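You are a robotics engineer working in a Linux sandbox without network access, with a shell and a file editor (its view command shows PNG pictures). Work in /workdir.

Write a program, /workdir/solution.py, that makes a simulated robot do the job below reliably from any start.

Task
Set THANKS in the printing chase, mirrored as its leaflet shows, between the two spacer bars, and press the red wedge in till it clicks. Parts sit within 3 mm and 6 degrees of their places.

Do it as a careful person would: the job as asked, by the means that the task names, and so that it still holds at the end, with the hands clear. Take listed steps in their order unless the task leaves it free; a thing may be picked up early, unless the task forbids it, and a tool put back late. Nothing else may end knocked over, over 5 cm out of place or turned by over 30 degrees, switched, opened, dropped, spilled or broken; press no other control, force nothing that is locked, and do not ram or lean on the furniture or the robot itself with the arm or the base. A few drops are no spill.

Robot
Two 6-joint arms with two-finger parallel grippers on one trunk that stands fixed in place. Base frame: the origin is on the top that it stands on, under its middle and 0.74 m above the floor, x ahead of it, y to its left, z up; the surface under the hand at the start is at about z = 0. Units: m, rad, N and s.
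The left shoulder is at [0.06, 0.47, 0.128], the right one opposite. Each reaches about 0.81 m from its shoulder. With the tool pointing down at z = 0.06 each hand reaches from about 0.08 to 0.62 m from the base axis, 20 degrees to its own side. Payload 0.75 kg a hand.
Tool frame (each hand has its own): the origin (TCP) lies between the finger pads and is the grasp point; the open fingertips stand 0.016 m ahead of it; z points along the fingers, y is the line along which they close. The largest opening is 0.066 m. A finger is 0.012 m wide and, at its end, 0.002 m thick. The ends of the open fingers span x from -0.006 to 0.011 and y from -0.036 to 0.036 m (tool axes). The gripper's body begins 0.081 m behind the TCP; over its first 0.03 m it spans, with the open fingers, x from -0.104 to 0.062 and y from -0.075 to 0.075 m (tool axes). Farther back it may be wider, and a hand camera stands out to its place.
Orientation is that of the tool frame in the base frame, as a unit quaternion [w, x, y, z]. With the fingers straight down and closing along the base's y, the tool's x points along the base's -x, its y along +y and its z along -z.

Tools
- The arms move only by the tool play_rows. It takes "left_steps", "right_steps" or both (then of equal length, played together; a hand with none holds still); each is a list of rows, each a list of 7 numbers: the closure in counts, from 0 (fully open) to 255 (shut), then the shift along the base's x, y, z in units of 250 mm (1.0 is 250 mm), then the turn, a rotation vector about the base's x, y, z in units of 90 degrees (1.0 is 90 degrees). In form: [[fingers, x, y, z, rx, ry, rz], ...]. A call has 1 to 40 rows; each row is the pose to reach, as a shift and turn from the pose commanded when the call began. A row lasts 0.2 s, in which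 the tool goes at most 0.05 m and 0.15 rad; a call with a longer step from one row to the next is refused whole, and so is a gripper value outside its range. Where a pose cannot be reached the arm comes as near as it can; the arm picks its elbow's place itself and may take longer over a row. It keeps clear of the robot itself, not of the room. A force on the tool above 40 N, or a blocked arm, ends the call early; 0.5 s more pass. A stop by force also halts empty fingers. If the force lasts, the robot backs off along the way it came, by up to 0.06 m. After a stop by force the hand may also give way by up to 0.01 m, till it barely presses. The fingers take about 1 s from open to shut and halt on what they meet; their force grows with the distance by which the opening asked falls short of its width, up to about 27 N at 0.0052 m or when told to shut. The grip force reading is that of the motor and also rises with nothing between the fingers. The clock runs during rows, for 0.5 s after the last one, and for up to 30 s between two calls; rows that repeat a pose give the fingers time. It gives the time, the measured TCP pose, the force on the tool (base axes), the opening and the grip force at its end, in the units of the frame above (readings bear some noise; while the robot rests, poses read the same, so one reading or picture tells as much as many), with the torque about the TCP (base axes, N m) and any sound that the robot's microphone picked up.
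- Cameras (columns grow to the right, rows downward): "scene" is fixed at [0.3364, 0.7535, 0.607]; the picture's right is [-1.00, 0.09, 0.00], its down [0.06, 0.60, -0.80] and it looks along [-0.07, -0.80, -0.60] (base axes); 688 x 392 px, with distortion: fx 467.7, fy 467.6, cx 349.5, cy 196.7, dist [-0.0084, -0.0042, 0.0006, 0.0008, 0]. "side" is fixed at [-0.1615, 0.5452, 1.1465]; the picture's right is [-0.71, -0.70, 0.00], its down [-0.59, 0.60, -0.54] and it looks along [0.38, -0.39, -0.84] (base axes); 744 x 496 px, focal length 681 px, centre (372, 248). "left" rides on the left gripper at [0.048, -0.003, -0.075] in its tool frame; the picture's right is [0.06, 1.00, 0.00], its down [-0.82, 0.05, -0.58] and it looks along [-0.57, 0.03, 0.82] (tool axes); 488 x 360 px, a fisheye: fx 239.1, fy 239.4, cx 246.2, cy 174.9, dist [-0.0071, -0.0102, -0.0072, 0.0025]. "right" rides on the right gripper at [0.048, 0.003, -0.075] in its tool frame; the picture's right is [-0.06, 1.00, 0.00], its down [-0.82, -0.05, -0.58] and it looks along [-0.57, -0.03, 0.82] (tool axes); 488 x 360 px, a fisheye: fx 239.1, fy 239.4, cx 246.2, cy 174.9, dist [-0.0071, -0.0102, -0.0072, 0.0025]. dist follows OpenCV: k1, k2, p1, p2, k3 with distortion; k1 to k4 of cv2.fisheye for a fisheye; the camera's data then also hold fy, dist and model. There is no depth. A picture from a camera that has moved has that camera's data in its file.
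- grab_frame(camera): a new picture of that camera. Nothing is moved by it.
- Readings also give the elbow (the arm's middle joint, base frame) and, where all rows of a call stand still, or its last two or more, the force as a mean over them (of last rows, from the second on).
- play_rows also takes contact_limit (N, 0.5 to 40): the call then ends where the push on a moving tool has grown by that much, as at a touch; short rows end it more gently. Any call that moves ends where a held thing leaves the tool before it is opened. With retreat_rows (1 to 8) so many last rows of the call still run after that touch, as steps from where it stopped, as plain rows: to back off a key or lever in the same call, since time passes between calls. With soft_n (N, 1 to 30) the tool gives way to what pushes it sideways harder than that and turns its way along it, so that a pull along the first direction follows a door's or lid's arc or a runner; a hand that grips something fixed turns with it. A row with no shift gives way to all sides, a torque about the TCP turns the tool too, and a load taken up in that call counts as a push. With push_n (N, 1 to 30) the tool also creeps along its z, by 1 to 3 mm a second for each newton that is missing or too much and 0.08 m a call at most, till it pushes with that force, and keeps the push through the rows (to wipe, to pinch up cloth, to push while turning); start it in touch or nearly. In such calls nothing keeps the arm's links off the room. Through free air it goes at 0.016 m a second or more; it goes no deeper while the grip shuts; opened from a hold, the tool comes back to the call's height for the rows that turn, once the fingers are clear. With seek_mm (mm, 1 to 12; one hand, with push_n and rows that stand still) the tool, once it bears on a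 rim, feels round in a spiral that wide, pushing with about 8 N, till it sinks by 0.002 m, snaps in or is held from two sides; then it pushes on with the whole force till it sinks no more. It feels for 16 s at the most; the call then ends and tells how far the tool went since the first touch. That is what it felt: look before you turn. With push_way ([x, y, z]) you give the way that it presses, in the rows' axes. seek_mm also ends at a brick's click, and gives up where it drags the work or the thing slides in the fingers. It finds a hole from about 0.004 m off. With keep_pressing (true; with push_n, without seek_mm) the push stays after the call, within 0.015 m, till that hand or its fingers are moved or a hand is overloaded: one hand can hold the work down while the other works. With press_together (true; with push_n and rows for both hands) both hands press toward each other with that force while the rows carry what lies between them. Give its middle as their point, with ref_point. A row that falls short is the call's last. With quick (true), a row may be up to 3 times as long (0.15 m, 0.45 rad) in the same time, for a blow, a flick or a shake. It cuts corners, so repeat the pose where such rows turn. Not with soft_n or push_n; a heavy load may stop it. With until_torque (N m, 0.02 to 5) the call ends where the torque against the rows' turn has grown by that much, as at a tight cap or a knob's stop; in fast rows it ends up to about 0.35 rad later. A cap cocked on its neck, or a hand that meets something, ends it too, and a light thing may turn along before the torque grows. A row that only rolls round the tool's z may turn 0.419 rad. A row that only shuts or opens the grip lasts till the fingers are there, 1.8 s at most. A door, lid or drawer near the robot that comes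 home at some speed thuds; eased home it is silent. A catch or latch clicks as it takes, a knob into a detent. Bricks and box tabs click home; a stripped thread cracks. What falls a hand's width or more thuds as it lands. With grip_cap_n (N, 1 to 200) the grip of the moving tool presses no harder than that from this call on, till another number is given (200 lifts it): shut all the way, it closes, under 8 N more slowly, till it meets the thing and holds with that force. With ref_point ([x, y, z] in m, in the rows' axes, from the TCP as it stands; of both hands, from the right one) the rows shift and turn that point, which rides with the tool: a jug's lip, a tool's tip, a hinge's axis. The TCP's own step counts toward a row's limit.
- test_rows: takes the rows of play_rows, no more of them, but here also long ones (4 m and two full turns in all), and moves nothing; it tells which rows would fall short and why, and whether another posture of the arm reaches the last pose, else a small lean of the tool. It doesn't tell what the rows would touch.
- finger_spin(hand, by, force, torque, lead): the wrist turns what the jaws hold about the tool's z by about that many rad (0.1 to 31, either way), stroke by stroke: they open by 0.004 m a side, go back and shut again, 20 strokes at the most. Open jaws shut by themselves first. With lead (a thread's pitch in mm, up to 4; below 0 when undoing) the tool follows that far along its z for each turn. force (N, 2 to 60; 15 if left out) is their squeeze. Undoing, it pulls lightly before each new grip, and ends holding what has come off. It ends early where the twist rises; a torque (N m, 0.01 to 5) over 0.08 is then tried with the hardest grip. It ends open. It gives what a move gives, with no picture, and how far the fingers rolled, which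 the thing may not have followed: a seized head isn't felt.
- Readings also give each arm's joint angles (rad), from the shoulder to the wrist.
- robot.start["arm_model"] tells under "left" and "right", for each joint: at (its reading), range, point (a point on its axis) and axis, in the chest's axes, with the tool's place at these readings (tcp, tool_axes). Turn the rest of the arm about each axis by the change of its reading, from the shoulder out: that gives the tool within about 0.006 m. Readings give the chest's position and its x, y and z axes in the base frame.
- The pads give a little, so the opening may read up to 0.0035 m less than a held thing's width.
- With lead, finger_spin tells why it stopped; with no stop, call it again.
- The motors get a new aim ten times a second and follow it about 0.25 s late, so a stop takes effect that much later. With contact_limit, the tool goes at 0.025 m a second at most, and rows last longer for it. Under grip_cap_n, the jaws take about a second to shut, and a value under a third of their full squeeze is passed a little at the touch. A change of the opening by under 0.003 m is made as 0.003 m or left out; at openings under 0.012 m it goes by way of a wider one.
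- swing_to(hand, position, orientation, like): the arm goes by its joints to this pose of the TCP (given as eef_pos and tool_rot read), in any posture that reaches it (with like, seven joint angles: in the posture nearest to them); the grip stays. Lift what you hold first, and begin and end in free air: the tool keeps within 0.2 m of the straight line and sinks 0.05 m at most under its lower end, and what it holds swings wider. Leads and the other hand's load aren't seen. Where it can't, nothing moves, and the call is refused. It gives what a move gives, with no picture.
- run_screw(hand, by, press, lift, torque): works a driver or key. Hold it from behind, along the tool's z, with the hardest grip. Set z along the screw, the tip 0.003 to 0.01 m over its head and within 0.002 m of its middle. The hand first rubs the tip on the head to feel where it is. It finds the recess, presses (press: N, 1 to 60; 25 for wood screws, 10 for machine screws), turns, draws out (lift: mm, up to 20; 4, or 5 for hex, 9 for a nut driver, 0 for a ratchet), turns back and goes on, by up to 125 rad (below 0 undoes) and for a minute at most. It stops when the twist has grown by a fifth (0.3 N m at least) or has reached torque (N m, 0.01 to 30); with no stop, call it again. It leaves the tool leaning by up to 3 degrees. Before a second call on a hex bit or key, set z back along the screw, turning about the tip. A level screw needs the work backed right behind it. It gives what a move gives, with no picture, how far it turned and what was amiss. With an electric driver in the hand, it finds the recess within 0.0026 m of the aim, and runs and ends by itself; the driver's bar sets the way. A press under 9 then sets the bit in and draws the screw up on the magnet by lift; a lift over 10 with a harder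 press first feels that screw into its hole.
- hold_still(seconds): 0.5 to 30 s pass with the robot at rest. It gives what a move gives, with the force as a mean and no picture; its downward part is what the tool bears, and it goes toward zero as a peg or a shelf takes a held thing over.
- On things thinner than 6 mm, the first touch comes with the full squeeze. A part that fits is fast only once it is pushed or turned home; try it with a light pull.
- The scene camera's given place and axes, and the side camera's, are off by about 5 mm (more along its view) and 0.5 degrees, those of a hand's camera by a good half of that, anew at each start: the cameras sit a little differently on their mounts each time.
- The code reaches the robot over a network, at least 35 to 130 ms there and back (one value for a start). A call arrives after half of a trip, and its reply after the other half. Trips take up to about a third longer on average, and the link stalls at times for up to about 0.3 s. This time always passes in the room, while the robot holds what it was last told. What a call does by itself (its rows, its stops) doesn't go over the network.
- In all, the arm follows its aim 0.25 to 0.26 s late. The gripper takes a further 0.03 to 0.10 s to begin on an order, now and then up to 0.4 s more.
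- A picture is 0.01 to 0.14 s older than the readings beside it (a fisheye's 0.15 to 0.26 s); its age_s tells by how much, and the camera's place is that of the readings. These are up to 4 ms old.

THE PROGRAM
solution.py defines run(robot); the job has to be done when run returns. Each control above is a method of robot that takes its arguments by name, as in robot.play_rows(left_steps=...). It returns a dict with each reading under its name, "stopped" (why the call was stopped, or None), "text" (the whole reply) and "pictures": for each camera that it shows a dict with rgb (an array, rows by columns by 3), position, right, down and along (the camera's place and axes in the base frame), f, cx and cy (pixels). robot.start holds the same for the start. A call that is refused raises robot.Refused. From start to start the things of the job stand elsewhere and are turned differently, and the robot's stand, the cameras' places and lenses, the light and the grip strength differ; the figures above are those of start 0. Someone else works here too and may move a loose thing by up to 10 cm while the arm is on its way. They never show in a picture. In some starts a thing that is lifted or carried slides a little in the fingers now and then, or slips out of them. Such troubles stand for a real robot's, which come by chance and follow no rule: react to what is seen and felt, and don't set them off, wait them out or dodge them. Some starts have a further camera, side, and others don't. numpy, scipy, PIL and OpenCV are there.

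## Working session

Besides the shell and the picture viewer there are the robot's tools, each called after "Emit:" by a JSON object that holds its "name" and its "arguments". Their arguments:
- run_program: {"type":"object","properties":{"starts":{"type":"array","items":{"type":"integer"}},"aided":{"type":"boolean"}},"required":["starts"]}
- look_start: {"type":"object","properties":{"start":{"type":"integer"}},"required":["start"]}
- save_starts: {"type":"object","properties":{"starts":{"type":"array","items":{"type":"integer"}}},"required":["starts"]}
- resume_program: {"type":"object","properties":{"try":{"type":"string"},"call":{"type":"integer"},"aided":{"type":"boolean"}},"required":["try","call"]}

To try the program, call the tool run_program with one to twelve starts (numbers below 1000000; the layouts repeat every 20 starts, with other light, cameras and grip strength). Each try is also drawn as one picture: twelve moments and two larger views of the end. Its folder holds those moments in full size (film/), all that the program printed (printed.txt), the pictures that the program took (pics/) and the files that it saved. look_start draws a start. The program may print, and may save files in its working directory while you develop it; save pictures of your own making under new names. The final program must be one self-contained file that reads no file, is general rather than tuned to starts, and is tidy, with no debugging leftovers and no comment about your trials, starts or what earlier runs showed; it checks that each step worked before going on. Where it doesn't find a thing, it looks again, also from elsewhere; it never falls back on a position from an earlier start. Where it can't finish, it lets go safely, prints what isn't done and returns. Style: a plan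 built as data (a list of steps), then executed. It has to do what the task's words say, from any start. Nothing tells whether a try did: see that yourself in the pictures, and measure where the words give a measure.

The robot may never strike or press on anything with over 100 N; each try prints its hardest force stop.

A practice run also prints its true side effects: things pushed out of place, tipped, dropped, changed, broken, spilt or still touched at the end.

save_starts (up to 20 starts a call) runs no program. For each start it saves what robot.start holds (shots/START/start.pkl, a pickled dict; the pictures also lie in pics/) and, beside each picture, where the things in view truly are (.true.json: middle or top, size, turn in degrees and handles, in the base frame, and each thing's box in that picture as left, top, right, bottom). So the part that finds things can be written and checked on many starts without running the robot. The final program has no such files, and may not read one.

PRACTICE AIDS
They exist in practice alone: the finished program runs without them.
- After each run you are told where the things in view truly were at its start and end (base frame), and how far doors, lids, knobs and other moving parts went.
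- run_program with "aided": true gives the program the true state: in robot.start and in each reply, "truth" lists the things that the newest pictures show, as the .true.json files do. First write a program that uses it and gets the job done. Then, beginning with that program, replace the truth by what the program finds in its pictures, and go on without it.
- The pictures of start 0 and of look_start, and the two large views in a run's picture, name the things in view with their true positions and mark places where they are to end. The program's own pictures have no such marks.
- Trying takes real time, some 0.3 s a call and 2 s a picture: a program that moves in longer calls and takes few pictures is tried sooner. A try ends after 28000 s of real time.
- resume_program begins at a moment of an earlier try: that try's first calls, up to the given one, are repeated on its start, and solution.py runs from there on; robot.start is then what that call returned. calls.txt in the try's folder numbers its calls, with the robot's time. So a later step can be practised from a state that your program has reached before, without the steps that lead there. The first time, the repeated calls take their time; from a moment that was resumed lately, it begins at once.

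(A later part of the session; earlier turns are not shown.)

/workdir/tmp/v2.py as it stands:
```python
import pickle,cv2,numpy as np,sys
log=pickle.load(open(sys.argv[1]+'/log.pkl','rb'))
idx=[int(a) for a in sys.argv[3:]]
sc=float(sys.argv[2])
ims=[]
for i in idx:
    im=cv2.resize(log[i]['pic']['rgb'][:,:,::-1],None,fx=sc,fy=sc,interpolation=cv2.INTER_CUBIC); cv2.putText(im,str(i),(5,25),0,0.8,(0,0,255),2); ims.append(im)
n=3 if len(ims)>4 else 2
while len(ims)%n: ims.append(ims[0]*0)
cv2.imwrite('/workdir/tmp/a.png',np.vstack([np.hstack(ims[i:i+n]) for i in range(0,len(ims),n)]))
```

```bash
cd /workdir; cat tmp/all.txt | head -150; cat tmp/k8.py; cat tmp/k11.py; cat tmp/k7.py
```

```text
0 ['scene', 'right', 'left', 'side'] [0.3193, 0.1521, 0.2538] [0.3303, -0.1232, 0.2469] [0.3364 0.7535 0.607 ] (392, 688, 3) (360, 488, 3) 239.1
    ('folded cream t-shirt', (0.305, -0.455, 0.031)) -89.0 [0.189, 0.229, 0.021]
    ('letter a block', (0.411, 0.321, 0.016)) -88.0 [0.028, 0.04, 0.023]
    ('letter e block', (0.269, 0.26, 0.016)) -94.0 [0.022, 0.04, 0.023]
    ('letter h block', (0.412, 0.203, 0.016)) -15.0 [0.031, 0.04, 0.023]
    ('letter k block', (0.279, 0.327, 0.016)) 161.0 [0.032, 0.04, 0.023]
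    ('letter n block', (0.411, 0.26, 0.016)) -92.0 [0.03, 0.04, 0.023]
    ('letter r block', (0.34, 0.199, 0.016)) -94.0 [0.026, 0.04, 0.023]
    ('letter s block', (0.347, 0.294, 0.016)) 79.0 [0.024, 0.04, 0.023]
    ('letter t block', (0.269, 0.199, 0.016)) -88.0 [0.025, 0.04, 0.023]
    ('locking wedge', (0.44, -0.267, 0.021)) 7.0 [0.06, 0.02, 0.034]
    ('printing chase', (0.34, 0.01, 0.01)) -90.0 [0.215, 0.133, 0.02]
    ('spacer bar', (0.429, -0.173, 0.012)) 7.0 [0.169, 0.014, 0.016]
    ('spacer bar', (0.435, -0.219, 0.012)) 7.0 [0.169, 0.014, 0.016]
    ('spacer tray', (0.435, -0.221, 0.006)) -83.0 [0.16, 0.23, 0.012]
    ('type leaflet', (0.594, 0.119, 0.133)) -87.0 [0.42, 0.193, 0.265]
    ('type tray', (0.34, 0.26, 0.006)) -90.0 [0.2, 0.23, 0.012]
1 ['scene', 'right', 'left', 'side'] [0.3038, 0.1814, 0.2851] [0.2839, -0.0446, 0.2483] [-0.1313  0.372   0.7694] (392, 688, 3) (360, 488, 3) 239.1
    ('letter a block', (0.42, 0.252, 0.016)) -176.0 [0.028, 0.04, 0.023]
    ('letter e block', (0.269, 0.26, 0.016)) -94.0 [0.022, 0.04, 0.023]
    ('letter h block', (0.397, 0.18, 0.016)) -92.0 [0.031, 0.04, 0.023]
    ('letter k block', (0.278, 0.333, 0.016)) -97.0 [0.032, 0.04, 0.023]
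    ('letter n block', (0.326, 0.253, 0.016)) -106.0 [0.03, 0.04, 0.023]
    ('letter r block', (0.34, 0.199, 0.016)) -94.0 [0.026, 0.04, 0.023]
    ('letter s block', (0.335, 0.308, 0.016)) -107.0 [0.024, 0.04, 0.023]
    ('letter t block', (0.196, 0.059, 0.012)) -158.0 [0.025, 0.04, 0.023]
    ('locking wedge', (0.333, -0.255, 0.021)) -3.0 [0.06, 0.02, 0.034]
    ('printing chase', (0.34, 0.01, 0.01)) -90.0 [0.215, 0.133, 0.02]
    ('spacer bar', (0.336, -0.207, 0.012)) -3.0 [0.169, 0.014, 0.016]
    ('spacer bar', (0.338, -0.161, 0.012)) -3.0 [0.169, 0.014, 0.016]
    ('spacer tray', (0.335, -0.209, 0.006)) -93.0 [0.16, 0.23, 0.012]
    ('type leaflet', (0.6, 0.036, 0.133)) -82.0 [0.42, 0.193, 0.265]
    ('type tray', (0.34, 0.26, 0.006)) -90.0 [0.2, 0.23, 0.012]
2 ['scene', 'right', 'left', 'side'] [0.37, 0.2867, 0.2659] [0.3345, -0.1089, 0.2494] [-0.1521 -0.3665  0.7516] (392, 688, 3) (360, 488, 3) 239.1
    ('folded cream t-shirt', (0.305, -0.455, 0.031)) -89.0 [0.189, 0.229, 0.021]
    ('letter a block', (0.401, 0.298, 0.016)) -22.0 [0.028, 0.04, 0.023]
    ('letter e block', (0.269, 0.26, 0.016)) -94.0 [0.022, 0.04, 0.023]
    ('letter h block', (0.34, 0.26, 0.016)) -87.0 [0.031, 0.04, 0.023]
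    ('letter k block', (0.269, 0.321, 0.016)) -87.0 [0.032, 0.04, 0.023]
    ('letter n block', (0.402, 0.214, 0.016)) 30.0 [0.03, 0.04, 0.023]
    ('letter r block', (0.34, 0.199, 0.016)) -94.0 [0.026, 0.04, 0.023]
    ('letter s block', (0.34, 0.321, 0.016)) -92.0 [0.024, 0.04, 0.023]
    ('letter t block', (0.269, 0.199, 0.016)) -88.0 [0.025, 0.04, 0.023]
    ('locking wedge', (0.336, -0.275, 0.021)) -5.0 [0.06, 0.02, 0.034]
    ('printing chase', (0.34, 0.01, 0.01)) -90.0 [0.215, 0.133, 0.02]
    ('spacer bar', (0.34, -0.227, 0.012)) -5.0 [0.169, 0.014, 0.016]
    ('spacer bar', (0.344, -0.181, 0.012)) -5.0 [0.169, 0.014, 0.016]
    ('spacer tray', (0.34, -0.229, 0.006)) -95.0 [0.16, 0.23, 0.012]
    ('type leaflet', (0.61, -0.015, 0.133)) -92.0 [0.42, 0.193, 0.265]
    ('type tray', (0.34, 0.26, 0.006)) -90.0 [0.2, 0.23, 0.012]
3 ['scene', 'right', 'left', 'side'] [0.317, 0.1578, 0.2725] [0.283, -0.0519, 0.2614] [-0.1789  1.1543  1.1566] (392, 688, 3) (360, 488, 3) 239.1
    ('letter a block', (0.348, 0.317, 0.016)) 106.0 [0.028, 0.04, 0.023]
    ('letter e block', (0.269, 0.26, 0.016)) -94.0 [0.022, 0.04, 0.023]
    ('letter h block', (0.413, 0.317, 0.016)) -21.0 [0.031, 0.04, 0.023]
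    ('letter k block', (0.253, 0.311, 0.016)) -85.0 [0.032, 0.04, 0.023]
    ('letter n block', (0.412, 0.22, 0.016)) 138.0 [0.03, 0.04, 0.023]
    ('letter r block', (0.34, 0.199, 0.016)) -94.0 [0.026, 0.04, 0.023]
    ('letter s block', (0.432, 0.138, 0.012)) 179.0 [0.024, 0.04, 0.023]
    ('letter t block', (0.269, 0.199, 0.016)) -88.0 [0.025, 0.04, 0.023]
    ('locking wedge', (0.315, -0.252, 0.021)) -7.0 [0.06, 0.02, 0.034]
    ('printing chase', (0.34, 0.01, 0.01)) -90.0 [0.215, 0.133, 0.02]
    ('spacer bar', (0.32, -0.204, 0.012)) -7.0 [0.169, 0.014, 0.016]
    ('spacer bar', (0.326, -0.158, 0.012)) -7.0 [0.169, 0.014, 0.016]
    ('spacer tray', (0.32, -0.206, 0.006)) -97.0 [0.16, 0.23, 0.012]
    ('truffle tray', (0.607, -0.106, 0.566)) -90.0 [0.14, 0.08, 0.012]
    ('type leaflet', (0.6, -0.024, 0.133)) -93.0 [0.42, 0.193, 0.265]
    ('type tray', (0.34, 0.26, 0.006)) -90.0 [0.2, 0.23, 0.012]
4 ['scene', 'right', 'left', 'side'] [0.3095, 0.171, 0.2419] [0.3267, -0.1312, 0.2424] [-0.1533 -0.9382  1.3777] (392, 688, 3) (360, 488, 3) 239.1
    ('letter a block', (0.429, 0.27, 0.016)) 148.0 [0.028, 0.04, 0.023]
    ('letter e block', (0.269, 0.21, 0.016)) -94.0 [0.022, 0.04, 0.023]
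    ('letter h block', (0.355, 0.227, 0.016)) -96.0 [0.031, 0.04, 0.023]
    ('letter k block', (0.269, 0.271, 0.016)) -87.0 [0.032, 0.04, 0.023]
    ('letter n block', (0.428, 0.203, 0.016)) -71.0 [0.03, 0.04, 0.023]
    ('letter r block', (0.34, 0.149, 0.016)) -94.0 [0.026, 0.04, 0.023]
    ('letter s block', (0.34, 0.271, 0.016)) -92.0 [0.024, 0.04, 0.023]
    ('letter t block', (0.269, 0.149, 0.016)) -88.0 [0.025, 0.04, 0.023]
    ('locking wedge', (0.349, -0.329, 0.021)) 3.0 [0.06, 0.02, 0.034]
    ('printing chase', (0.34, -0.04, 0.01)) -90.0 [0.215, 0.133, 0.02]
    ('spacer bar', (0.345, -0.235, 0.012)) 3.0 [0.169, 0.014, 0.016]
    ('spacer bar', (0.347, -0.281, 0.012)) 3.0 [0.169, 0.014, 0.016]
    ('spacer tray', (0.347, -0.283, 0.006)) -87.0 [0.16, 0.23, 0.012]
    ('truffle tray', (0.607, -0.156, 0.566)) -90.0 [0.14, 0.08, 0.012]
    ('type leaflet', (0.588, 0.042, 0.133)) -85.0 [0.42, 0.193, 0.265]
    ('type tray', (0.34, 0.21, 0.006)) -90.0 [0.2, 0.23, 0.012]
5 ['scene', 'right', 'left', 'side'] [0.283, 0.2132, 0.3012] [0.3326, -0.1147, 0.2119] [-0.2553 -1.029   1.2011] (392, 688, 3) (360, 488, 3) 239.1
    ('folded cream t-shirt', (0.305, -0.455, 0.031)) -89.0 [0.189, 0.229, 0.021]
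    ('letter a block', (0.396, 0.317, 0.016)) -82.0 [0.028, 0.04, 0.023]
    ('letter e block', (0.262, 0.241, 0.016)) -88.0 [0.022, 0.04, 0.023]
    ('letter h block', (0.333, 0.249, 0.016)) -81.0 [0.031, 0.04, 0.023]
    ('letter k block', (0.255, 0.302, 0.016)) -81.0 [0.032, 0.04, 0.023]
    ('letter n block', (0.403, 0.257, 0.016)) -86.0 [0.03, 0.04, 0.023]
    ('letter r block', (0.339, 0.188, 0.016)) -88.0 [0.026, 0.04, 0.023]
    ('letter s block', (0.326, 0.309, 0.016)) -86.0 [0.024, 0.04, 0.023]
    ('letter t block', (0.209, 0.073, 0.012)) 179.0 [0.025, 0.04, 0.023]
    ('locking wedge', (0.367, -0.284, 0.021)) 2.0 [0.06, 0.02, 0.034]
    ('printing chase', (0.34, 0.01, 0.01)) -90.0 [0.215, 0.133, 0.02]
    ('spacer bar', (0.363, -0.19, 0.012)) 2.0 [0.169, 0.014, 0.016]
    ('spacer bar', (0.365, -0.236, 0.012)) 2.0 [0.169, 0.014, 0.016]
    ('spacer tray', (0.365, -0.238, 0.006)) -88.0 [0.16, 0.23, 0.012]
    ('type leaflet', (0.605, -0.032, 0.133)) -88.0 [0.42, 0.193, 0.265]
    ('type tray', (0.333, 0.249, 0.006)) -84.0 [0.2, 0.23, 0.012]
6 ['scene', 'right', 'left', 'side'] [0.3329, 0.1167, 0.2114] [0.3622, -0.2055, 0.2126] [0.1966 0.4419 0.7848] (392, 688, 3) (360, 488, 3) 239.1
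    ('folded cream t-shirt', (0.305, -0.555, 0.031)) -89.0 [0.189, 0.229, 0.021]
    ('letter a block', (0.399, 0.208, 0.016)) -86.0 [0.028, 0.04, 0.023]
    ('letter e block', (0.26, 0.142, 0.016)) -92.0 [0.022, 0.04, 0.023]
    ('letter h block', (0.331, 0.145, 0.016)) -85.0 [0.031, 0.04, 0.023]
    ('letter k block', (0.257, 0.203, 0.016)) -85.0 [0.032, 0.04, 0.023]
    ('letter n block', (0.402, 0.133, 0.016)) -139.0 [0.03, 0.04, 0.023]
    ('letter r block', (0.333, 0.084, 0.016)) -92.0 [0.026, 0.04, 0.023]
    ('letter s block', (0.328, 0.206, 0.016)) -90.0 [0.024, 0.04, 0.023]
    ('letter t block', (0.201, -0.03, 0.012)) 89.0 [0.025, 0.04, 0.023]
    ('locking wedge', (0.321, -0.367, 0.021)) -10.0 [0.06, 0.02, 0.034]
    ('printing chase', (0.34, -0.09, 0.01)) -90.0 [0.215, 0.133, 0.02]
    ('spacer bar', (0.33, -0.319, 0.012)) -10.0 [0.169, 0.014, 0.016]
    ('spacer bar', (0.336, -0.288, 0.012)) -10.0 [0.169, 0.014, 0.016]
    ('spacer tray', (0.33, -0.321, 0.006)) -100.0 [0.16, 0.23, 0.012]
    ('type leaflet', (0.594, -0.153, 0.133)) -87.0 [0.42, 0.193, 0.265]
    ('type tray', (0.331, 0.145, 0.006)) -88.0 [0.2, 0.23, 0.012]
7 ['scene', 'right', 'left', 'side'] [0.3331, 0.1154, 0.2115] [0.3674, -0.2477, 0.2128] [-0.6512  1.4165  1.2467] (392, 688, 3) (360, 488, 3) 239.1
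    ('folded cream t-shirt', (0.305, -0.555, 0.031)) -89.0 [0.189, 0.229, 0.021]
    ('letter a block', (0.401, 0.208, 0.016)) 89.0 [0.028, 0.04, 0.023]
    ('letter e block', (0.269, 0.16, 0.016)) -94.0 [0.022, 0.04, 0.023]
    ('letter h block', (0.34, 0.16, 0.016)) -87.0 [0.031, 0.04, 0.023]
    ('letter k block', (0.276, 0.088, 0.016)) -21.0 [0.032, 0.04, 0.023]
    ('letter n block', (0.427, 0.101, 0.016)) 84.0 [0.03, 0.04, 0.023]
    ('letter r block', (0.34, 0.099, 0.016)) -94.0 [0.026, 0.04, 0.023]
    ('letter s block', (0.34, 0.221, 0.016)) -92.0 [0.024, 0.04, 0.023]
    ('letter t block', (0.192, -0.032, 0.012)) -81.0 [0.025, 0.04, 0.023]
    ('locking wedge', (0.321, -0.356, 0.021)) -5.0 [0.06, 0.02, 0.034]
    ('printing chase', (0.34, -0.09, 0.01)) -90.0 [0.215, 0.133, 0.02]
    ('spacer bar', (0.326, -0.308, 0.012)) -5.0 [0.169, 0.014, 0.016]
    ('spacer bar', (0.33, -0.263, 0.012)) -5.0 [0.169, 0.014, 0.016]
    ('spacer tray', (0.325, -0.31, 0.006)) -95.0 [0.16, 0.23, 0.012]
    ('type leaflet', (0.58, -0.063, 0.133)) -90.0 [0.42, 0.193, 0.265]
    ('type tray', (0.34, 0.16, 0.006)) -90.0 [0.2, 0.23, 0.012]
8 ['scene', 'right', 'left', 'side'] [0.3239, 0.1395, 0.2118] [0.3595, -0.2115, 0.2121] [-0.3679 -1.0717  1.2374] (392, 688, 3) (360, 488, 3) 239.1
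    ('folded cream t-shirt', (0.305, -0.555, 0.031)) -89.0 [0.189, 0.229, 0.021]
    ('letter a block', (0.399, 0.236, 0.016)) -116.0 [0.028, 0.04, 0.023]
    ('letter e block', (0.263, 0.159, 0.016)) -93.0 [0.022, 0.04, 0.023]
    ('letter h block', (0.334, 0.16, 0.016)) -86.0 [0.031, 0.04, 0.023]
    ('letter k block', (0.415, 0.103, 0.016)) 9.0 [0.032, 0.04, 0.023]
    ('letter n block', (0.405, 0.161, 0.016)) -91.0 [0.03, 0.04, 0.023]
    ('letter r block', (0.335, 0.099, 0.016)) -93.0 [0.026, 0.04, 0.023]
    ('letter s block', (0.291, 0.215, 0.016)) -13.0 [0.024, 0.04, 0.023]
    ('letter t block', (0.264, 0.098, 0.016)) -87.0 [0.025, 0.04, 0.023]
    ('locking wedge', (0.354, -0.379, 0.014)) 178.0 [0.06, 0.02, 0.034]
    ('printing chase', (0.34, -0.09, 0.01)) -90.0 [0.215, 0.133, 0.02]
    ('spacer bar', (0.342, -0.317, 0.012)) -2.0 [0.169, 0.014, 0.016]
    ('spacer bar', (0.344, -0.271, 0.012)) -2.0 [0.169, 0.014, 0.016]
    ('spacer tray', (0.342, -0.319, 0.006)) -92.0 [0.16, 0.23, 0.012]
import sys,time; sys.path.insert(0,'dev')
from vis import *
from scipy.optimize import least_squares
out=pickle.load(open('tmp/cam2.pkl','rb'))
for run,s in (('004_start10',10),('004_start5',5)):
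  log=pickle.load(open(f'runs/{run}/log.pkl','rb')); st=pickle.load(open(f'shots/{s}/start.pkl','rb'))
  for h in ('left','right'):
    K=Kin(st,h); D=[]
    E=np.linalg.inv(T(q2R(st[h+'_tool_rot']),st[h+'_eef_pos']))@campose(st['pictures'][h])
    for o in out:
        e=log[o['i']]
        if o['run']!=run or e['cam']!=h or o['q']<0.8: continue
        C=campose(e['pic']); q=K.ik(C@np.linalg.inv(E),np.array(e['read'][h+'_joint angles'])[J6])
        Ct=o['C'].copy(); Ct[2,3]-=0.0015
        D.append((o['i'],q,Ct,np.linalg.cholesky(np.linalg.inv(o['cov']*0.5+np.diag([1e-4]*3+[5e-4]*3)**2)).T,C,e['name']))
    def torque(q):
        G,J,P,A=K.fk(q,True); ms=[((P[1]+P[2])/2,0.8,1),((P[2]+P[4])/2,0.7,3),(P[4]+0.08*G[:3,2],0.9,5)]
        return np.array([sum(m*9.81*np.cross(c-P[j],[0,0,-1])@A[j] for c,m,k in ms if k>=j) for j in range(6)])
    TQ=[torque(d[1]) for d in D]
    def err(x,mode):
        r=[]
        for d,tq in zip(D,TQ):
            q=d[1]+x[:6]+(x[12:18]*tq if mode>0 else 0)
            C=K.fk(q)@T(rotv(x[9:12]),x[6:9])@E
            if mode>1: C=T(rotv(x[21:24]),x[18:21])@C
            r.append(np.r_[d[2][:3,3]-C[:3,3],logR(d[2][:3,:3]@C[:3,:3].T)])
        return np.array(r)
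    pr=np.r_[[.05]*6,[.003]*3,[.005]*3,[.02]*6,[.003]*3,[.005]*3]
    for mode in (0,1,2):
        f=lambda x:np.r_[np.concatenate([d[3]@e for d,e in zip(D,err(x,mode))]),x/pr]
        sol=least_squares(f,np.zeros(24),loss='soft_l1',x_scale=pr); e=err(sol.x,mode)
        print(run,h,mode,'rms',(np.sqrt((e**2).mean(0))*[1e3,1e3,1e3,57.3,57.3,57.3]).round(2),'off',np.degrees(sol.x[:6]).round(1),'he',(sol.x[6:9]*1e3).round(1),np.degrees(sol.x[9:12]).round(1),'c',(sol.x[12:18]*1e3).round(1))
    if run=='004_start10' and h=='left':
        for d,ee in zip(D,e): print(d[0],d[5],(ee*[1e3,1e3,1e3,57.3,57.3,57.3]).round(1))
import sys,time; sys.path.insert(0,'dev')
from kin import *
from scipy.optimize import least_squares
L=pickle.load(open('runs/006_start10/log.pkl','rb')); st=pickle.load(open('shots/10/start.pkl','rb')); h='right'; K=Kin(st,h)
def torque(q):
    G,J,P,A=K.fk(q,True); ms=[((P[1]+P[2])/2,0.8,1),((P[2]+P[4])/2,0.7,3),(P[4]+0.08*G[:3,2],0.9,5)]
    return np.array([sum(m*9.81*np.cross(c-P[j],[0,0,-1])@A[j] for c,m,k in ms if k>=j) for j in range(6)])
D=[];prev=None
for n,c,r in L:
    qj=np.array(r[h+'_joint angles'])[J6]; G=T(q2R(r[h+'_tool_rot']),r[h+'_eef_pos']); q=K.ik(G,qj); u=K.ik(T(c[1],c[0]),q)
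    if n=='rand':
        a=T(Rot.from_rotvec(-0.1*logR(c[1]@prev[1].T)).as_matrix()@c[1],c[0]-0.1*(c[0]-prev[0])); du=u-K.ik(a,u)
        J=K.fk(u,True)[1]; D.append((q-u,du,np.linalg.inv(J),torque(q),c[1],q,qj,J))
    prev=c
print('q-qj',np.mean([d[5]-d[6] for d in D],0)*1e3,np.std([d[5]-d[6] for d in D],0)*1e3)
def res(x,cart=False):
    r=[]
    for e,du,Ji,tq,R,q,_,J in D:
        s=np.clip(du*10/0.03,-1,1)
        m=Ji@np.r_[x[:3],R@x[3:6]]+x[6:12]*tq-(x[12:18]+x[24:30]*np.abs(tq))*s+x[18:24]
        r.append(J@(e-m) if cart else e-m)
    return np.array(r)
for name,pr in (('noconst',np.r_[[.02]*6,[.05]*6,[.02]*6,[1e-6]*6,[1e-6]*6]),('const',np.r_[[.02]*6,[.05]*6,[.02]*6,[.03]*6,[1e-6]*6]),('load',np.r_[[.02]*6,[.05]*6,[.02]*6,[.03]*6,[1e-2]*6])):
    s=least_squares(lambda x:np.r_[res(x).ravel()/0.003,x/pr],np.zeros(30),x_scale=pr,loss='soft_l1')
    print(name,'\n',(s.x.reshape(5,6)*1e3).round(1),'\n rms',(res(s.x).std(0)*1e3).round(1),(res(s.x,True).std(0)*1e3).round(2))
print(np.mean([d[3] for d in D],0),np.std([d[3] for d in D],0))
print('--- stiffness')
X=[];Y=[]
for n,c,r in L[1:]:
    qj=np.array(r[h+'_joint angles'])[J6]; G=T(q2R(r[h+'_tool_rot']),r[h+'_eef_pos']); q=K.ik(G,qj); u=K.ik(T(c[1],c[0]+[0,0,0.01]),q)
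    J=K.fk(q,True)[1]; tau=J.T@np.r_[r[h+'_force'],r[h+'_torque']]
    X.append(np.c_[q-u,torque(q),np.ones(6)]); Y.append(tau)
X=np.array(X);Y=np.array(Y)
for j in range(6):
    cols=[0,1,2] if j in(1,2) else [0,2]
    a=np.linalg.lstsq(X[:,j][:,cols],Y[:,j],rcond=None)[0]; b=np.linalg.lstsq(np.c_[Y[:,j],X[:,j][:,cols[1:]]],X[:,j,0],rcond=None)[0]
    print(j,a,1/b[0],'tau std',Y[:,j].std(),'pct',np.percentile(Y[:,j],[5,95]),'res',(Y[:,j]-X[:,j][:,cols]@a).std())
import sys,time; sys.path.insert(0,'dev')
from vis import *
v=np.array([12,20,-59.5,59.5,101,-33,45,87,-45,31.]); 
def mk(v,counts=None):
    b=chase_boxes(v[:10]); b[0]=box(-v[10],v[10],-107.5,107.5,0,v[0],'bed'); return Shape(b,gap=3,counts=counts)
v=np.r_[v,66.5]
out=pickle.load(open('tmp/cam1.pkl','rb'))
logs={r:pickle.load(open(f'runs/{r}/log.pkl','rb')) for r in ('004_start10','004_start5')}
Gs={'004_start10':T(None,[0.34,-0.04,0]),'004_start5':T(None,[0.34,0.01,0])}
for o in out:
    e=logs[o['run']][o['i']]; p=e['pic']; E=np.linalg.inv(toolpose(e))@campose(p)
    o['mask']=finger_mask(p,E,e['read'][e['cam']+'_width'],5); o['img']=prep(p); o['p']=p; o['name']=e['name']
for it in range(7):
    sh=mk(v); dP=[(mk(v+0.1*e,sh.counts).P-sh.P)/0.1 for e in np.eye(len(v))]
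    H=np.eye(len(v))*1e-3; b=np.zeros(len(v)); qs=[];rr=[]
    for o in out:
        if it<6 and (o['name']!='cal' or o['q']<0.5): continue
        G=Gs[o['run']]; p=o['p']
        try: C,ms,r,w,cov=fitcam(p,o['img'],o['mask'],o['C'],[(sh,G)],[(sh,G)],(5,4,3))
        except Exception: continue
        o['C']=C; o['q']=((np.abs(r)<0.7)&(w>0)).mean(); o['cov']=cov; m=ms[0][0]; P=sh.P[m['idx']]+G[:3,3]; qs.append(o['q']); rr.append(np.median(np.abs(r)))
        f=lambda C,P:((proj(p,C,P)-m['uv'])*m['n']).sum(1)
        Jc=np.array([(f(nudge(C,1e-6*e,C[:3,3]),P)-r)/1e-6 for e in np.eye(6)]).T; Js=np.array([(f(C,P+d[m['idx']]*.01)-r)/.01 for d in dP]).T
        ww=w/(1+(r/(1.0 if it<3 else .5))**2); Jr=Js-Jc@np.linalg.solve(Jc.T@(Jc*ww[:,None]),Jc.T@(Js*ww[:,None]))
        H+=Jr.T@(Jr*ww[:,None]); b+=Jr.T@(ww*r)
    if it<6: v=v-np.linalg.solve(H,b)
    print(v.round(2),np.mean(qs).round(3),np.mean(rr).round(3))
pickle.dump([{k:o[k] for k in('run','i','C','q','cov')} for o in out],open('tmp/cam2.pkl','wb'))
```

View /workdir/start0/pics/000_scene.png

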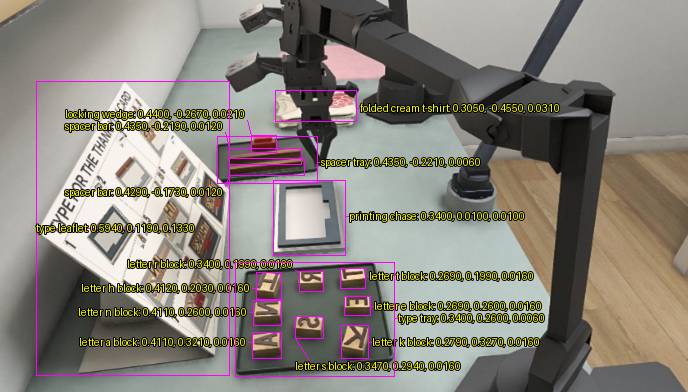

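```bash
cd /workdir; cat tmp/all.txt | tail -n +151 | grep -v -E "leaflet|t-shirt|truffle|letter [er] " | cut -c1-110; python tmp/v2.py runs/007_start10 1.0 3 4 5 6 7 8 9 10 0; ls pics | head -30
```

```text
    ('type tray', (0.334, 0.16, 0.006)) -89.0 [0.2, 0.23, 0.012]
9 ['scene', 'right', 'left', 'side'] [0.3135, 0.1642, 0.2424] [0.3202, -0.1476, 0.2682] [-0.0415 -0.8247  0.95
    ('letter a block', (0.411, 0.271, 0.016)) -88.0 [0.028, 0.04, 0.023]
    ('letter h block', (0.34, 0.21, 0.016)) -87.0 [0.031, 0.04, 0.023]
    ('letter k block', (0.269, 0.271, 0.016)) -87.0 [0.032, 0.04, 0.023]
    ('letter n block', (0.411, 0.21, 0.016)) -92.0 [0.03, 0.04, 0.023]
    ('letter s block', (0.34, 0.271, 0.016)) -92.0 [0.024, 0.04, 0.023]
    ('letter t block', (0.173, 0.21, 0.012)) 157.0 [0.025, 0.04, 0.023]
    ('locking wedge', (0.32, -0.323, 0.021)) -3.0 [0.06, 0.02, 0.034]
    ('printing chase', (0.34, -0.04, 0.01)) -90.0 [0.215, 0.133, 0.02]
    ('spacer bar', (0.322, -0.275, 0.012)) -3.0 [0.169, 0.014, 0.016]
    ('spacer bar', (0.324, -0.229, 0.012)) -3.0 [0.169, 0.014, 0.016]
    ('spacer tray', (0.322, -0.277, 0.006)) -93.0 [0.16, 0.23, 0.012]
    ('type tray', (0.34, 0.21, 0.006)) -90.0 [0.2, 0.23, 0.012]
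10 ['scene', 'right', 'left', 'side'] [0.325, 0.1384, 0.2119] [0.3382, -0.0964, 0.2116] [-0.1648 -1.0809  1.23
    ('letter a block', (0.407, 0.277, 0.016)) -87.0 [0.028, 0.04, 0.023]
    ('letter h block', (0.336, 0.215, 0.016)) -86.0 [0.031, 0.04, 0.023]
    ('letter k block', (0.265, 0.275, 0.016)) -86.0 [0.032, 0.04, 0.023]
    ('letter n block', (0.407, 0.216, 0.016)) -91.0 [0.03, 0.04, 0.023]
    ('letter s block', (0.336, 0.276, 0.016)) -91.0 [0.024, 0.04, 0.023]
    ('letter t block', (0.266, 0.153, 0.016)) -87.0 [0.025, 0.04, 0.023]
    ('locking wedge', (0.351, -0.326, 0.021)) -3.0 [0.06, 0.02, 0.034]
    ('printing chase', (0.34, -0.04, 0.01)) -90.0 [0.215, 0.133, 0.02]
    ('spacer bar', (0.354, -0.278, 0.012)) -3.0 [0.169, 0.014, 0.016]
    ('spacer bar', (0.356, -0.232, 0.012)) -3.0 [0.169, 0.014, 0.016]
    ('spacer tray', (0.353, -0.28, 0.006)) -93.0 [0.16, 0.23, 0.012]
    ('type tray', (0.336, 0.215, 0.006)) -89.0 [0.2, 0.23, 0.012]
11 ['scene', 'right', 'left', 'side'] [0.371, 0.2861, 0.2126] [0.3445, -0.0651, 0.2107] [-0.2801 -0.9563  1.24
    ('letter a block', (0.414, 0.191, 0.016)) -162.0 [0.028, 0.04, 0.023]
    ('letter h block', (0.32, 0.243, 0.016)) 180.0 [0.031, 0.04, 0.023]
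    ('letter k block', (0.263, 0.3, 0.016)) -85.0 [0.032, 0.04, 0.023]
    ('letter n block', (0.394, 0.279, 0.016)) 12.0 [0.03, 0.04, 0.023]
    ('letter s block', (0.334, 0.302, 0.016)) -90.0 [0.024, 0.04, 0.023]
    ('letter t block', (0.205, 0.066, 0.012)) -27.0 [0.025, 0.04, 0.023]
    ('locking wedge', (0.338, -0.264, 0.021)) 1.0 [0.06, 0.02, 0.034]
    ('printing chase', (0.34, 0.01, 0.01)) -90.0 [0.215, 0.133, 0.02]
    ('spacer bar', (0.337, -0.216, 0.012)) 1.0 [0.169, 0.014, 0.016]
    ('spacer bar', (0.343, -0.161, 0.012)) -177.0 [0.169, 0.014, 0.016]
    ('spacer tray', (0.337, -0.218, 0.006)) -89.0 [0.16, 0.23, 0.012]
    ('type tray', (0.336, 0.241, 0.006)) -88.0 [0.2, 0.23, 0.012]
12 ['scene', 'right', 'left', 'side'] [0.3268, 0.1324, 0.2118] [0.3121, -0.1648, 0.2524] [ 0.428  -0.6985  0.6
    ('letter a block', (0.419, 0.232, 0.016)) 165.0 [0.028, 0.04, 0.023]
    ('letter h block', (0.405, 0.095, 0.016)) 145.0 [0.031, 0.04, 0.023]
    ('letter k block', (0.347, 0.159, 0.016)) 21.0 [0.032, 0.04, 0.023]
    ('letter n block', (0.411, 0.16, 0.016)) -92.0 [0.03, 0.04, 0.023]
    ('letter s block', (0.34, 0.221, 0.016)) -92.0 [0.024, 0.04, 0.023]
    ('letter t block', (0.269, 0.099, 0.016)) -88.0 [0.025, 0.04, 0.023]
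    ('locking wedge', (0.327, -0.348, 0.021)) 3.0 [0.06, 0.02, 0.034]
    ('printing chase', (0.34, -0.09, 0.01)) -90.0 [0.215, 0.133, 0.02]
    ('spacer bar', (0.323, -0.254, 0.012)) 3.0 [0.169, 0.014, 0.016]
    ('spacer bar', (0.325, -0.3, 0.012)) 3.0 [0.169, 0.014, 0.016]
    ('spacer tray', (0.325, -0.302, 0.006)) -87.0 [0.16, 0.23, 0.012]
    ('type tray', (0.34, 0.16, 0.006)) -90.0 [0.2, 0.23, 0.012]
13 ['scene', 'right', 'left', 'side'] [0.3329, 0.2539, 0.2806] [0.3351, -0.1054, 0.2116] [-0.5002 -1.0665  0.9
    ('letter a block', (0.398, 0.321, 0.016)) -87.0 [0.028, 0.04, 0.023]
    ('letter h block', (0.329, 0.258, 0.016)) -86.0 [0.031, 0.04, 0.023]
    ('letter k block', (0.256, 0.318, 0.016)) -86.0 [0.032, 0.04, 0.023]
    ('letter n block', (0.39, 0.199, 0.016)) 91.0 [0.03, 0.04, 0.023]
    ('letter s block', (0.404, 0.271, 0.016)) -126.0 [0.024, 0.04, 0.023]
    ('letter t block', (0.259, 0.196, 0.016)) -87.0 [0.025, 0.04, 0.023]
    ('locking wedge', (0.337, -0.255, 0.021)) -1.0 [0.06, 0.02, 0.034]
    ('printing chase', (0.34, 0.01, 0.01)) -90.0 [0.215, 0.133, 0.02]
    ('spacer bar', (0.322, -0.195, 0.012)) 180.0 [0.169, 0.014, 0.016]
    ('spacer bar', (0.339, -0.161, 0.012)) -1.0 [0.169, 0.014, 0.016]
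    ('spacer tray', (0.338, -0.209, 0.006)) -91.0 [0.16, 0.23, 0.012]
    ('type tray', (0.329, 0.258, 0.006)) -89.0 [0.2, 0.23, 0.012]
14 ['scene', 'right', 'left', 'side'] [0.3408, 0.0904, 0.2109] [0.3179, -0.1519, 0.2122] [-0.2503 -0.4954  0.6
    ('letter a block', (0.411, 0.221, 0.016)) -88.0 [0.028, 0.04, 0.023]
    ('letter h block', (0.401, 0.091, 0.016)) 179.0 [0.031, 0.04, 0.023]
    ('letter k block', (0.269, 0.221, 0.016)) -87.0 [0.032, 0.04, 0.023]
    ('letter n block', (0.398, 0.164, 0.016)) 22.0 [0.03, 0.04, 0.023]
    ('letter s block', (0.34, 0.221, 0.016)) -92.0 [0.024, 0.04, 0.023]
    ('letter t block', (0.213, -0.037, 0.012)) -133.0 [0.025, 0.04, 0.023]
    ('locking wedge', (0.352, -0.348, 0.021)) 4.0 [0.06, 0.02, 0.034]
    ('printing chase', (0.34, -0.09, 0.01)) -90.0 [0.215, 0.133, 0.02]
    ('spacer bar', (0.346, -0.254, 0.012)) 4.0 [0.169, 0.014, 0.016]
    ('spacer bar', (0.349, -0.3, 0.012)) 4.0 [0.169, 0.014, 0.016]
    ('spacer tray', (0.349, -0.302, 0.006)) -86.0 [0.16, 0.23, 0.012]
    ('type tray', (0.34, 0.16, 0.006)) -90.0 [0.2, 0.23, 0.012]
15 ['scene', 'right', 'left', 'side'] [0.3092, 0.1715, 0.263] [0.3333, -0.113, 0.2514] [-0.1671 -0.4018  0.702
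    ('letter a block', (0.333, 0.253, 0.016)) 63.0 [0.028, 0.04, 0.023]
    ('letter h block', (0.399, 0.208, 0.016)) 100.0 [0.031, 0.04, 0.023]
    ('letter k block', (0.269, 0.321, 0.016)) -87.0 [0.032, 0.04, 0.023]
    ('letter n block', (0.411, 0.26, 0.016)) -92.0 [0.03, 0.04, 0.023]
    ('letter s block', (0.43, 0.333, 0.016)) -36.0 [0.024, 0.04, 0.023]
    ('letter t block', (0.176, 0.249, 0.012)) -154.0 [0.025, 0.04, 0.023]
    ('locking wedge', (0.338, -0.259, 0.021)) 0.0 [0.06, 0.02, 0.034]
    ('printing chase', (0.34, 0.01, 0.01)) -90.0 [0.215, 0.133, 0.02]
    ('spacer bar', (0.338, -0.211, 0.012)) 0.0 [0.169, 0.014, 0.016]
    ('spacer bar', (0.338, -0.165, 0.012)) 0.0 [0.169, 0.014, 0.016]
    ('spacer tray', (0.338, -0.213, 0.006)) -90.0 [0.16, 0.23, 0.012]
    ('type tray', (0.34, 0.26, 0.006)) -90.0 [0.2, 0.23, 0.012]
16 ['scene', 'right', 'left', 'side'] [0.3281, 0.1291, 0.2118] [0.3218, -0.1443, 0.2682] [-0.2441 -0.4871  0.5
    ('letter a block', (0.411, 0.271, 0.016)) -88.0 [0.028, 0.04, 0.023]
    ('letter h block', (0.34, 0.21, 0.016)) -87.0 [0.031, 0.04, 0.023]
    ('letter k block', (0.269, 0.271, 0.016)) -87.0 [0.032, 0.04, 0.023]
    ('letter n block', (0.418, 0.139, 0.016)) -138.0 [0.03, 0.04, 0.023]
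    ('letter s block', (0.34, 0.271, 0.016)) -92.0 [0.024, 0.04, 0.023]
    ('letter t block', (0.17, 0.21, 0.012)) 40.0 [0.025, 0.04, 0.023]
    ('locking wedge', (0.338, -0.318, 0.021)) -2.0 [0.06, 0.02, 0.034]
    ('printing chase', (0.34, -0.04, 0.01)) -90.0 [0.215, 0.133, 0.02]
    ('spacer bar', (0.34, -0.27, 0.012)) -2.0 [0.169, 0.014, 0.016]
    ('spacer bar', (0.341, -0.224, 0.012)) -2.0 [0.169, 0.014, 0.016]
    ('spacer tray', (0.34, -0.272, 0.006)) -92.0 [0.16, 0.23, 0.012]
    ('type tray', (0.34, 0.21, 0.006)) -90.0 [0.2, 0.23, 0.012]
17 ['scene', 'right', 'left', 'side'] [0.3495, 0.2298, 0.2125] [0.3311, -0.118, 0.2117] [0.0617 1.0064 0.7401]
    ('letter a block', (0.354, 0.316, 0.016)) -52.0 [0.028, 0.04, 0.023]
    ('letter h block', (0.423, 0.202, 0.016)) -28.0 [0.031, 0.04, 0.023]
    ('letter k block', (0.269, 0.321, 0.016)) -87.0 [0.032, 0.04, 0.023]
    ('letter n block', (0.411, 0.26, 0.016)) -92.0 [0.03, 0.04, 0.023]
    ('letter s block', (0.331, 0.259, 0.016)) -118.0 [0.024, 0.04, 0.023]
    ('letter t block', (0.269, 0.199, 0.016)) -88.0 [0.025, 0.04, 0.023]
    ('locking wedge', (0.33, -0.244, 0.021)) 0.0 [0.06, 0.02, 0.034]
    ('printing chase', (0.34, 0.01, 0.01)) -90.0 [0.215, 0.133, 0.02]
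    ('spacer bar', (0.33, -0.196, 0.012)) 0.0 [0.169, 0.014, 0.016]
    ('spacer bar', (0.33, -0.15, 0.012)) 0.0 [0.169, 0.014, 0.016]
    ('spacer tray', (0.33, -0.198, 0.006)) -90.0 [0.16, 0.23, 0.012]
    ('type tray', (0.34, 0.26, 0.006)) -90.0 [0.2, 0.23, 0.012]
18 ['scene', 'right', 'left', 'side'] [0.3428, 0.0789, 0.211] [0.296, -0.1932, 0.2854] [-0.0919 -0.6785  1.123
    ('letter a block', (0.411, 0.221, 0.016)) -88.0 [0.028, 0.04, 0.023]
    ('letter h block', (0.34, 0.16, 0.016)) -87.0 [0.031, 0.04, 0.023]
    ('letter k block', (0.282, 0.22, 0.016)) -154.0 [0.032, 0.04, 0.023]
    ('letter n block', (0.397, 0.146, 0.016)) -80.0 [0.03, 0.04, 0.023]
    ('letter s block', (0.34, 0.221, 0.016)) -92.0 [0.024, 0.04, 0.023]
    ('letter t block', (0.269, 0.099, 0.016)) -88.0 [0.025, 0.04, 0.023]
    ('locking wedge', (0.341, -0.387, 0.021)) 0.0 [0.06, 0.02, 0.034]
    ('printing chase', (0.34, -0.09, 0.01)) -90.0 [0.215, 0.133, 0.02]
    ('spacer bar', (0.341, -0.339, 0.012)) 0.0 [0.169, 0.014, 0.016]
    ('spacer bar', (0.341, -0.293, 0.012)) 0.0 [0.169, 0.014, 0.016]
    ('spacer tray', (0.341, -0.341, 0.006)) -90.0 [0.16, 0.23, 0.012]
    ('type tray', (0.34, 0.16, 0.006)) -90.0 [0.2, 0.23, 0.012]
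19 ['scene', 'right', 'left', 'side'] [0.3246, 0.1381, 0.2119] [0.3235, -0.1384, 0.2124] [-0.0424 -0.7252  1.0
    ('letter a block', (0.411, 0.221, 0.016)) -88.0 [0.028, 0.04, 0.023]
    ('letter h block', (0.34, 0.16, 0.016)) -87.0 [0.031, 0.04, 0.023]
    ('letter k block', (0.269, 0.221, 0.016)) -87.0 [0.032, 0.04, 0.023]
    ('letter n block', (0.411, 0.16, 0.016)) -92.0 [0.03, 0.04, 0.023]
    ('letter s block', (0.34, 0.221, 0.016)) -92.0 [0.024, 0.04, 0.023]
    ('letter t block', (0.269, 0.099, 0.016)) -88.0 [0.025, 0.04, 0.023]
    ('locking wedge', (0.341, -0.377, 0.021)) -2.0 [0.06, 0.02, 0.034]
    ('printing chase', (0.34, -0.09, 0.01)) -90.0 [0.215, 0.133, 0.02]
    ('spacer bar', (0.343, -0.329, 0.012)) -2.0 [0.169, 0.014, 0.016]
    ('spacer bar', (0.345, -0.283, 0.012)) -2.0 [0.169, 0.014, 0.016]
    ('spacer tray', (0.343, -0.331, 0.006)) -92.0 [0.16, 0.23, 0.012]
    ('type tray', (0.34, 0.16, 0.006)) -90.0 [0.2, 0.23, 0.012]
```

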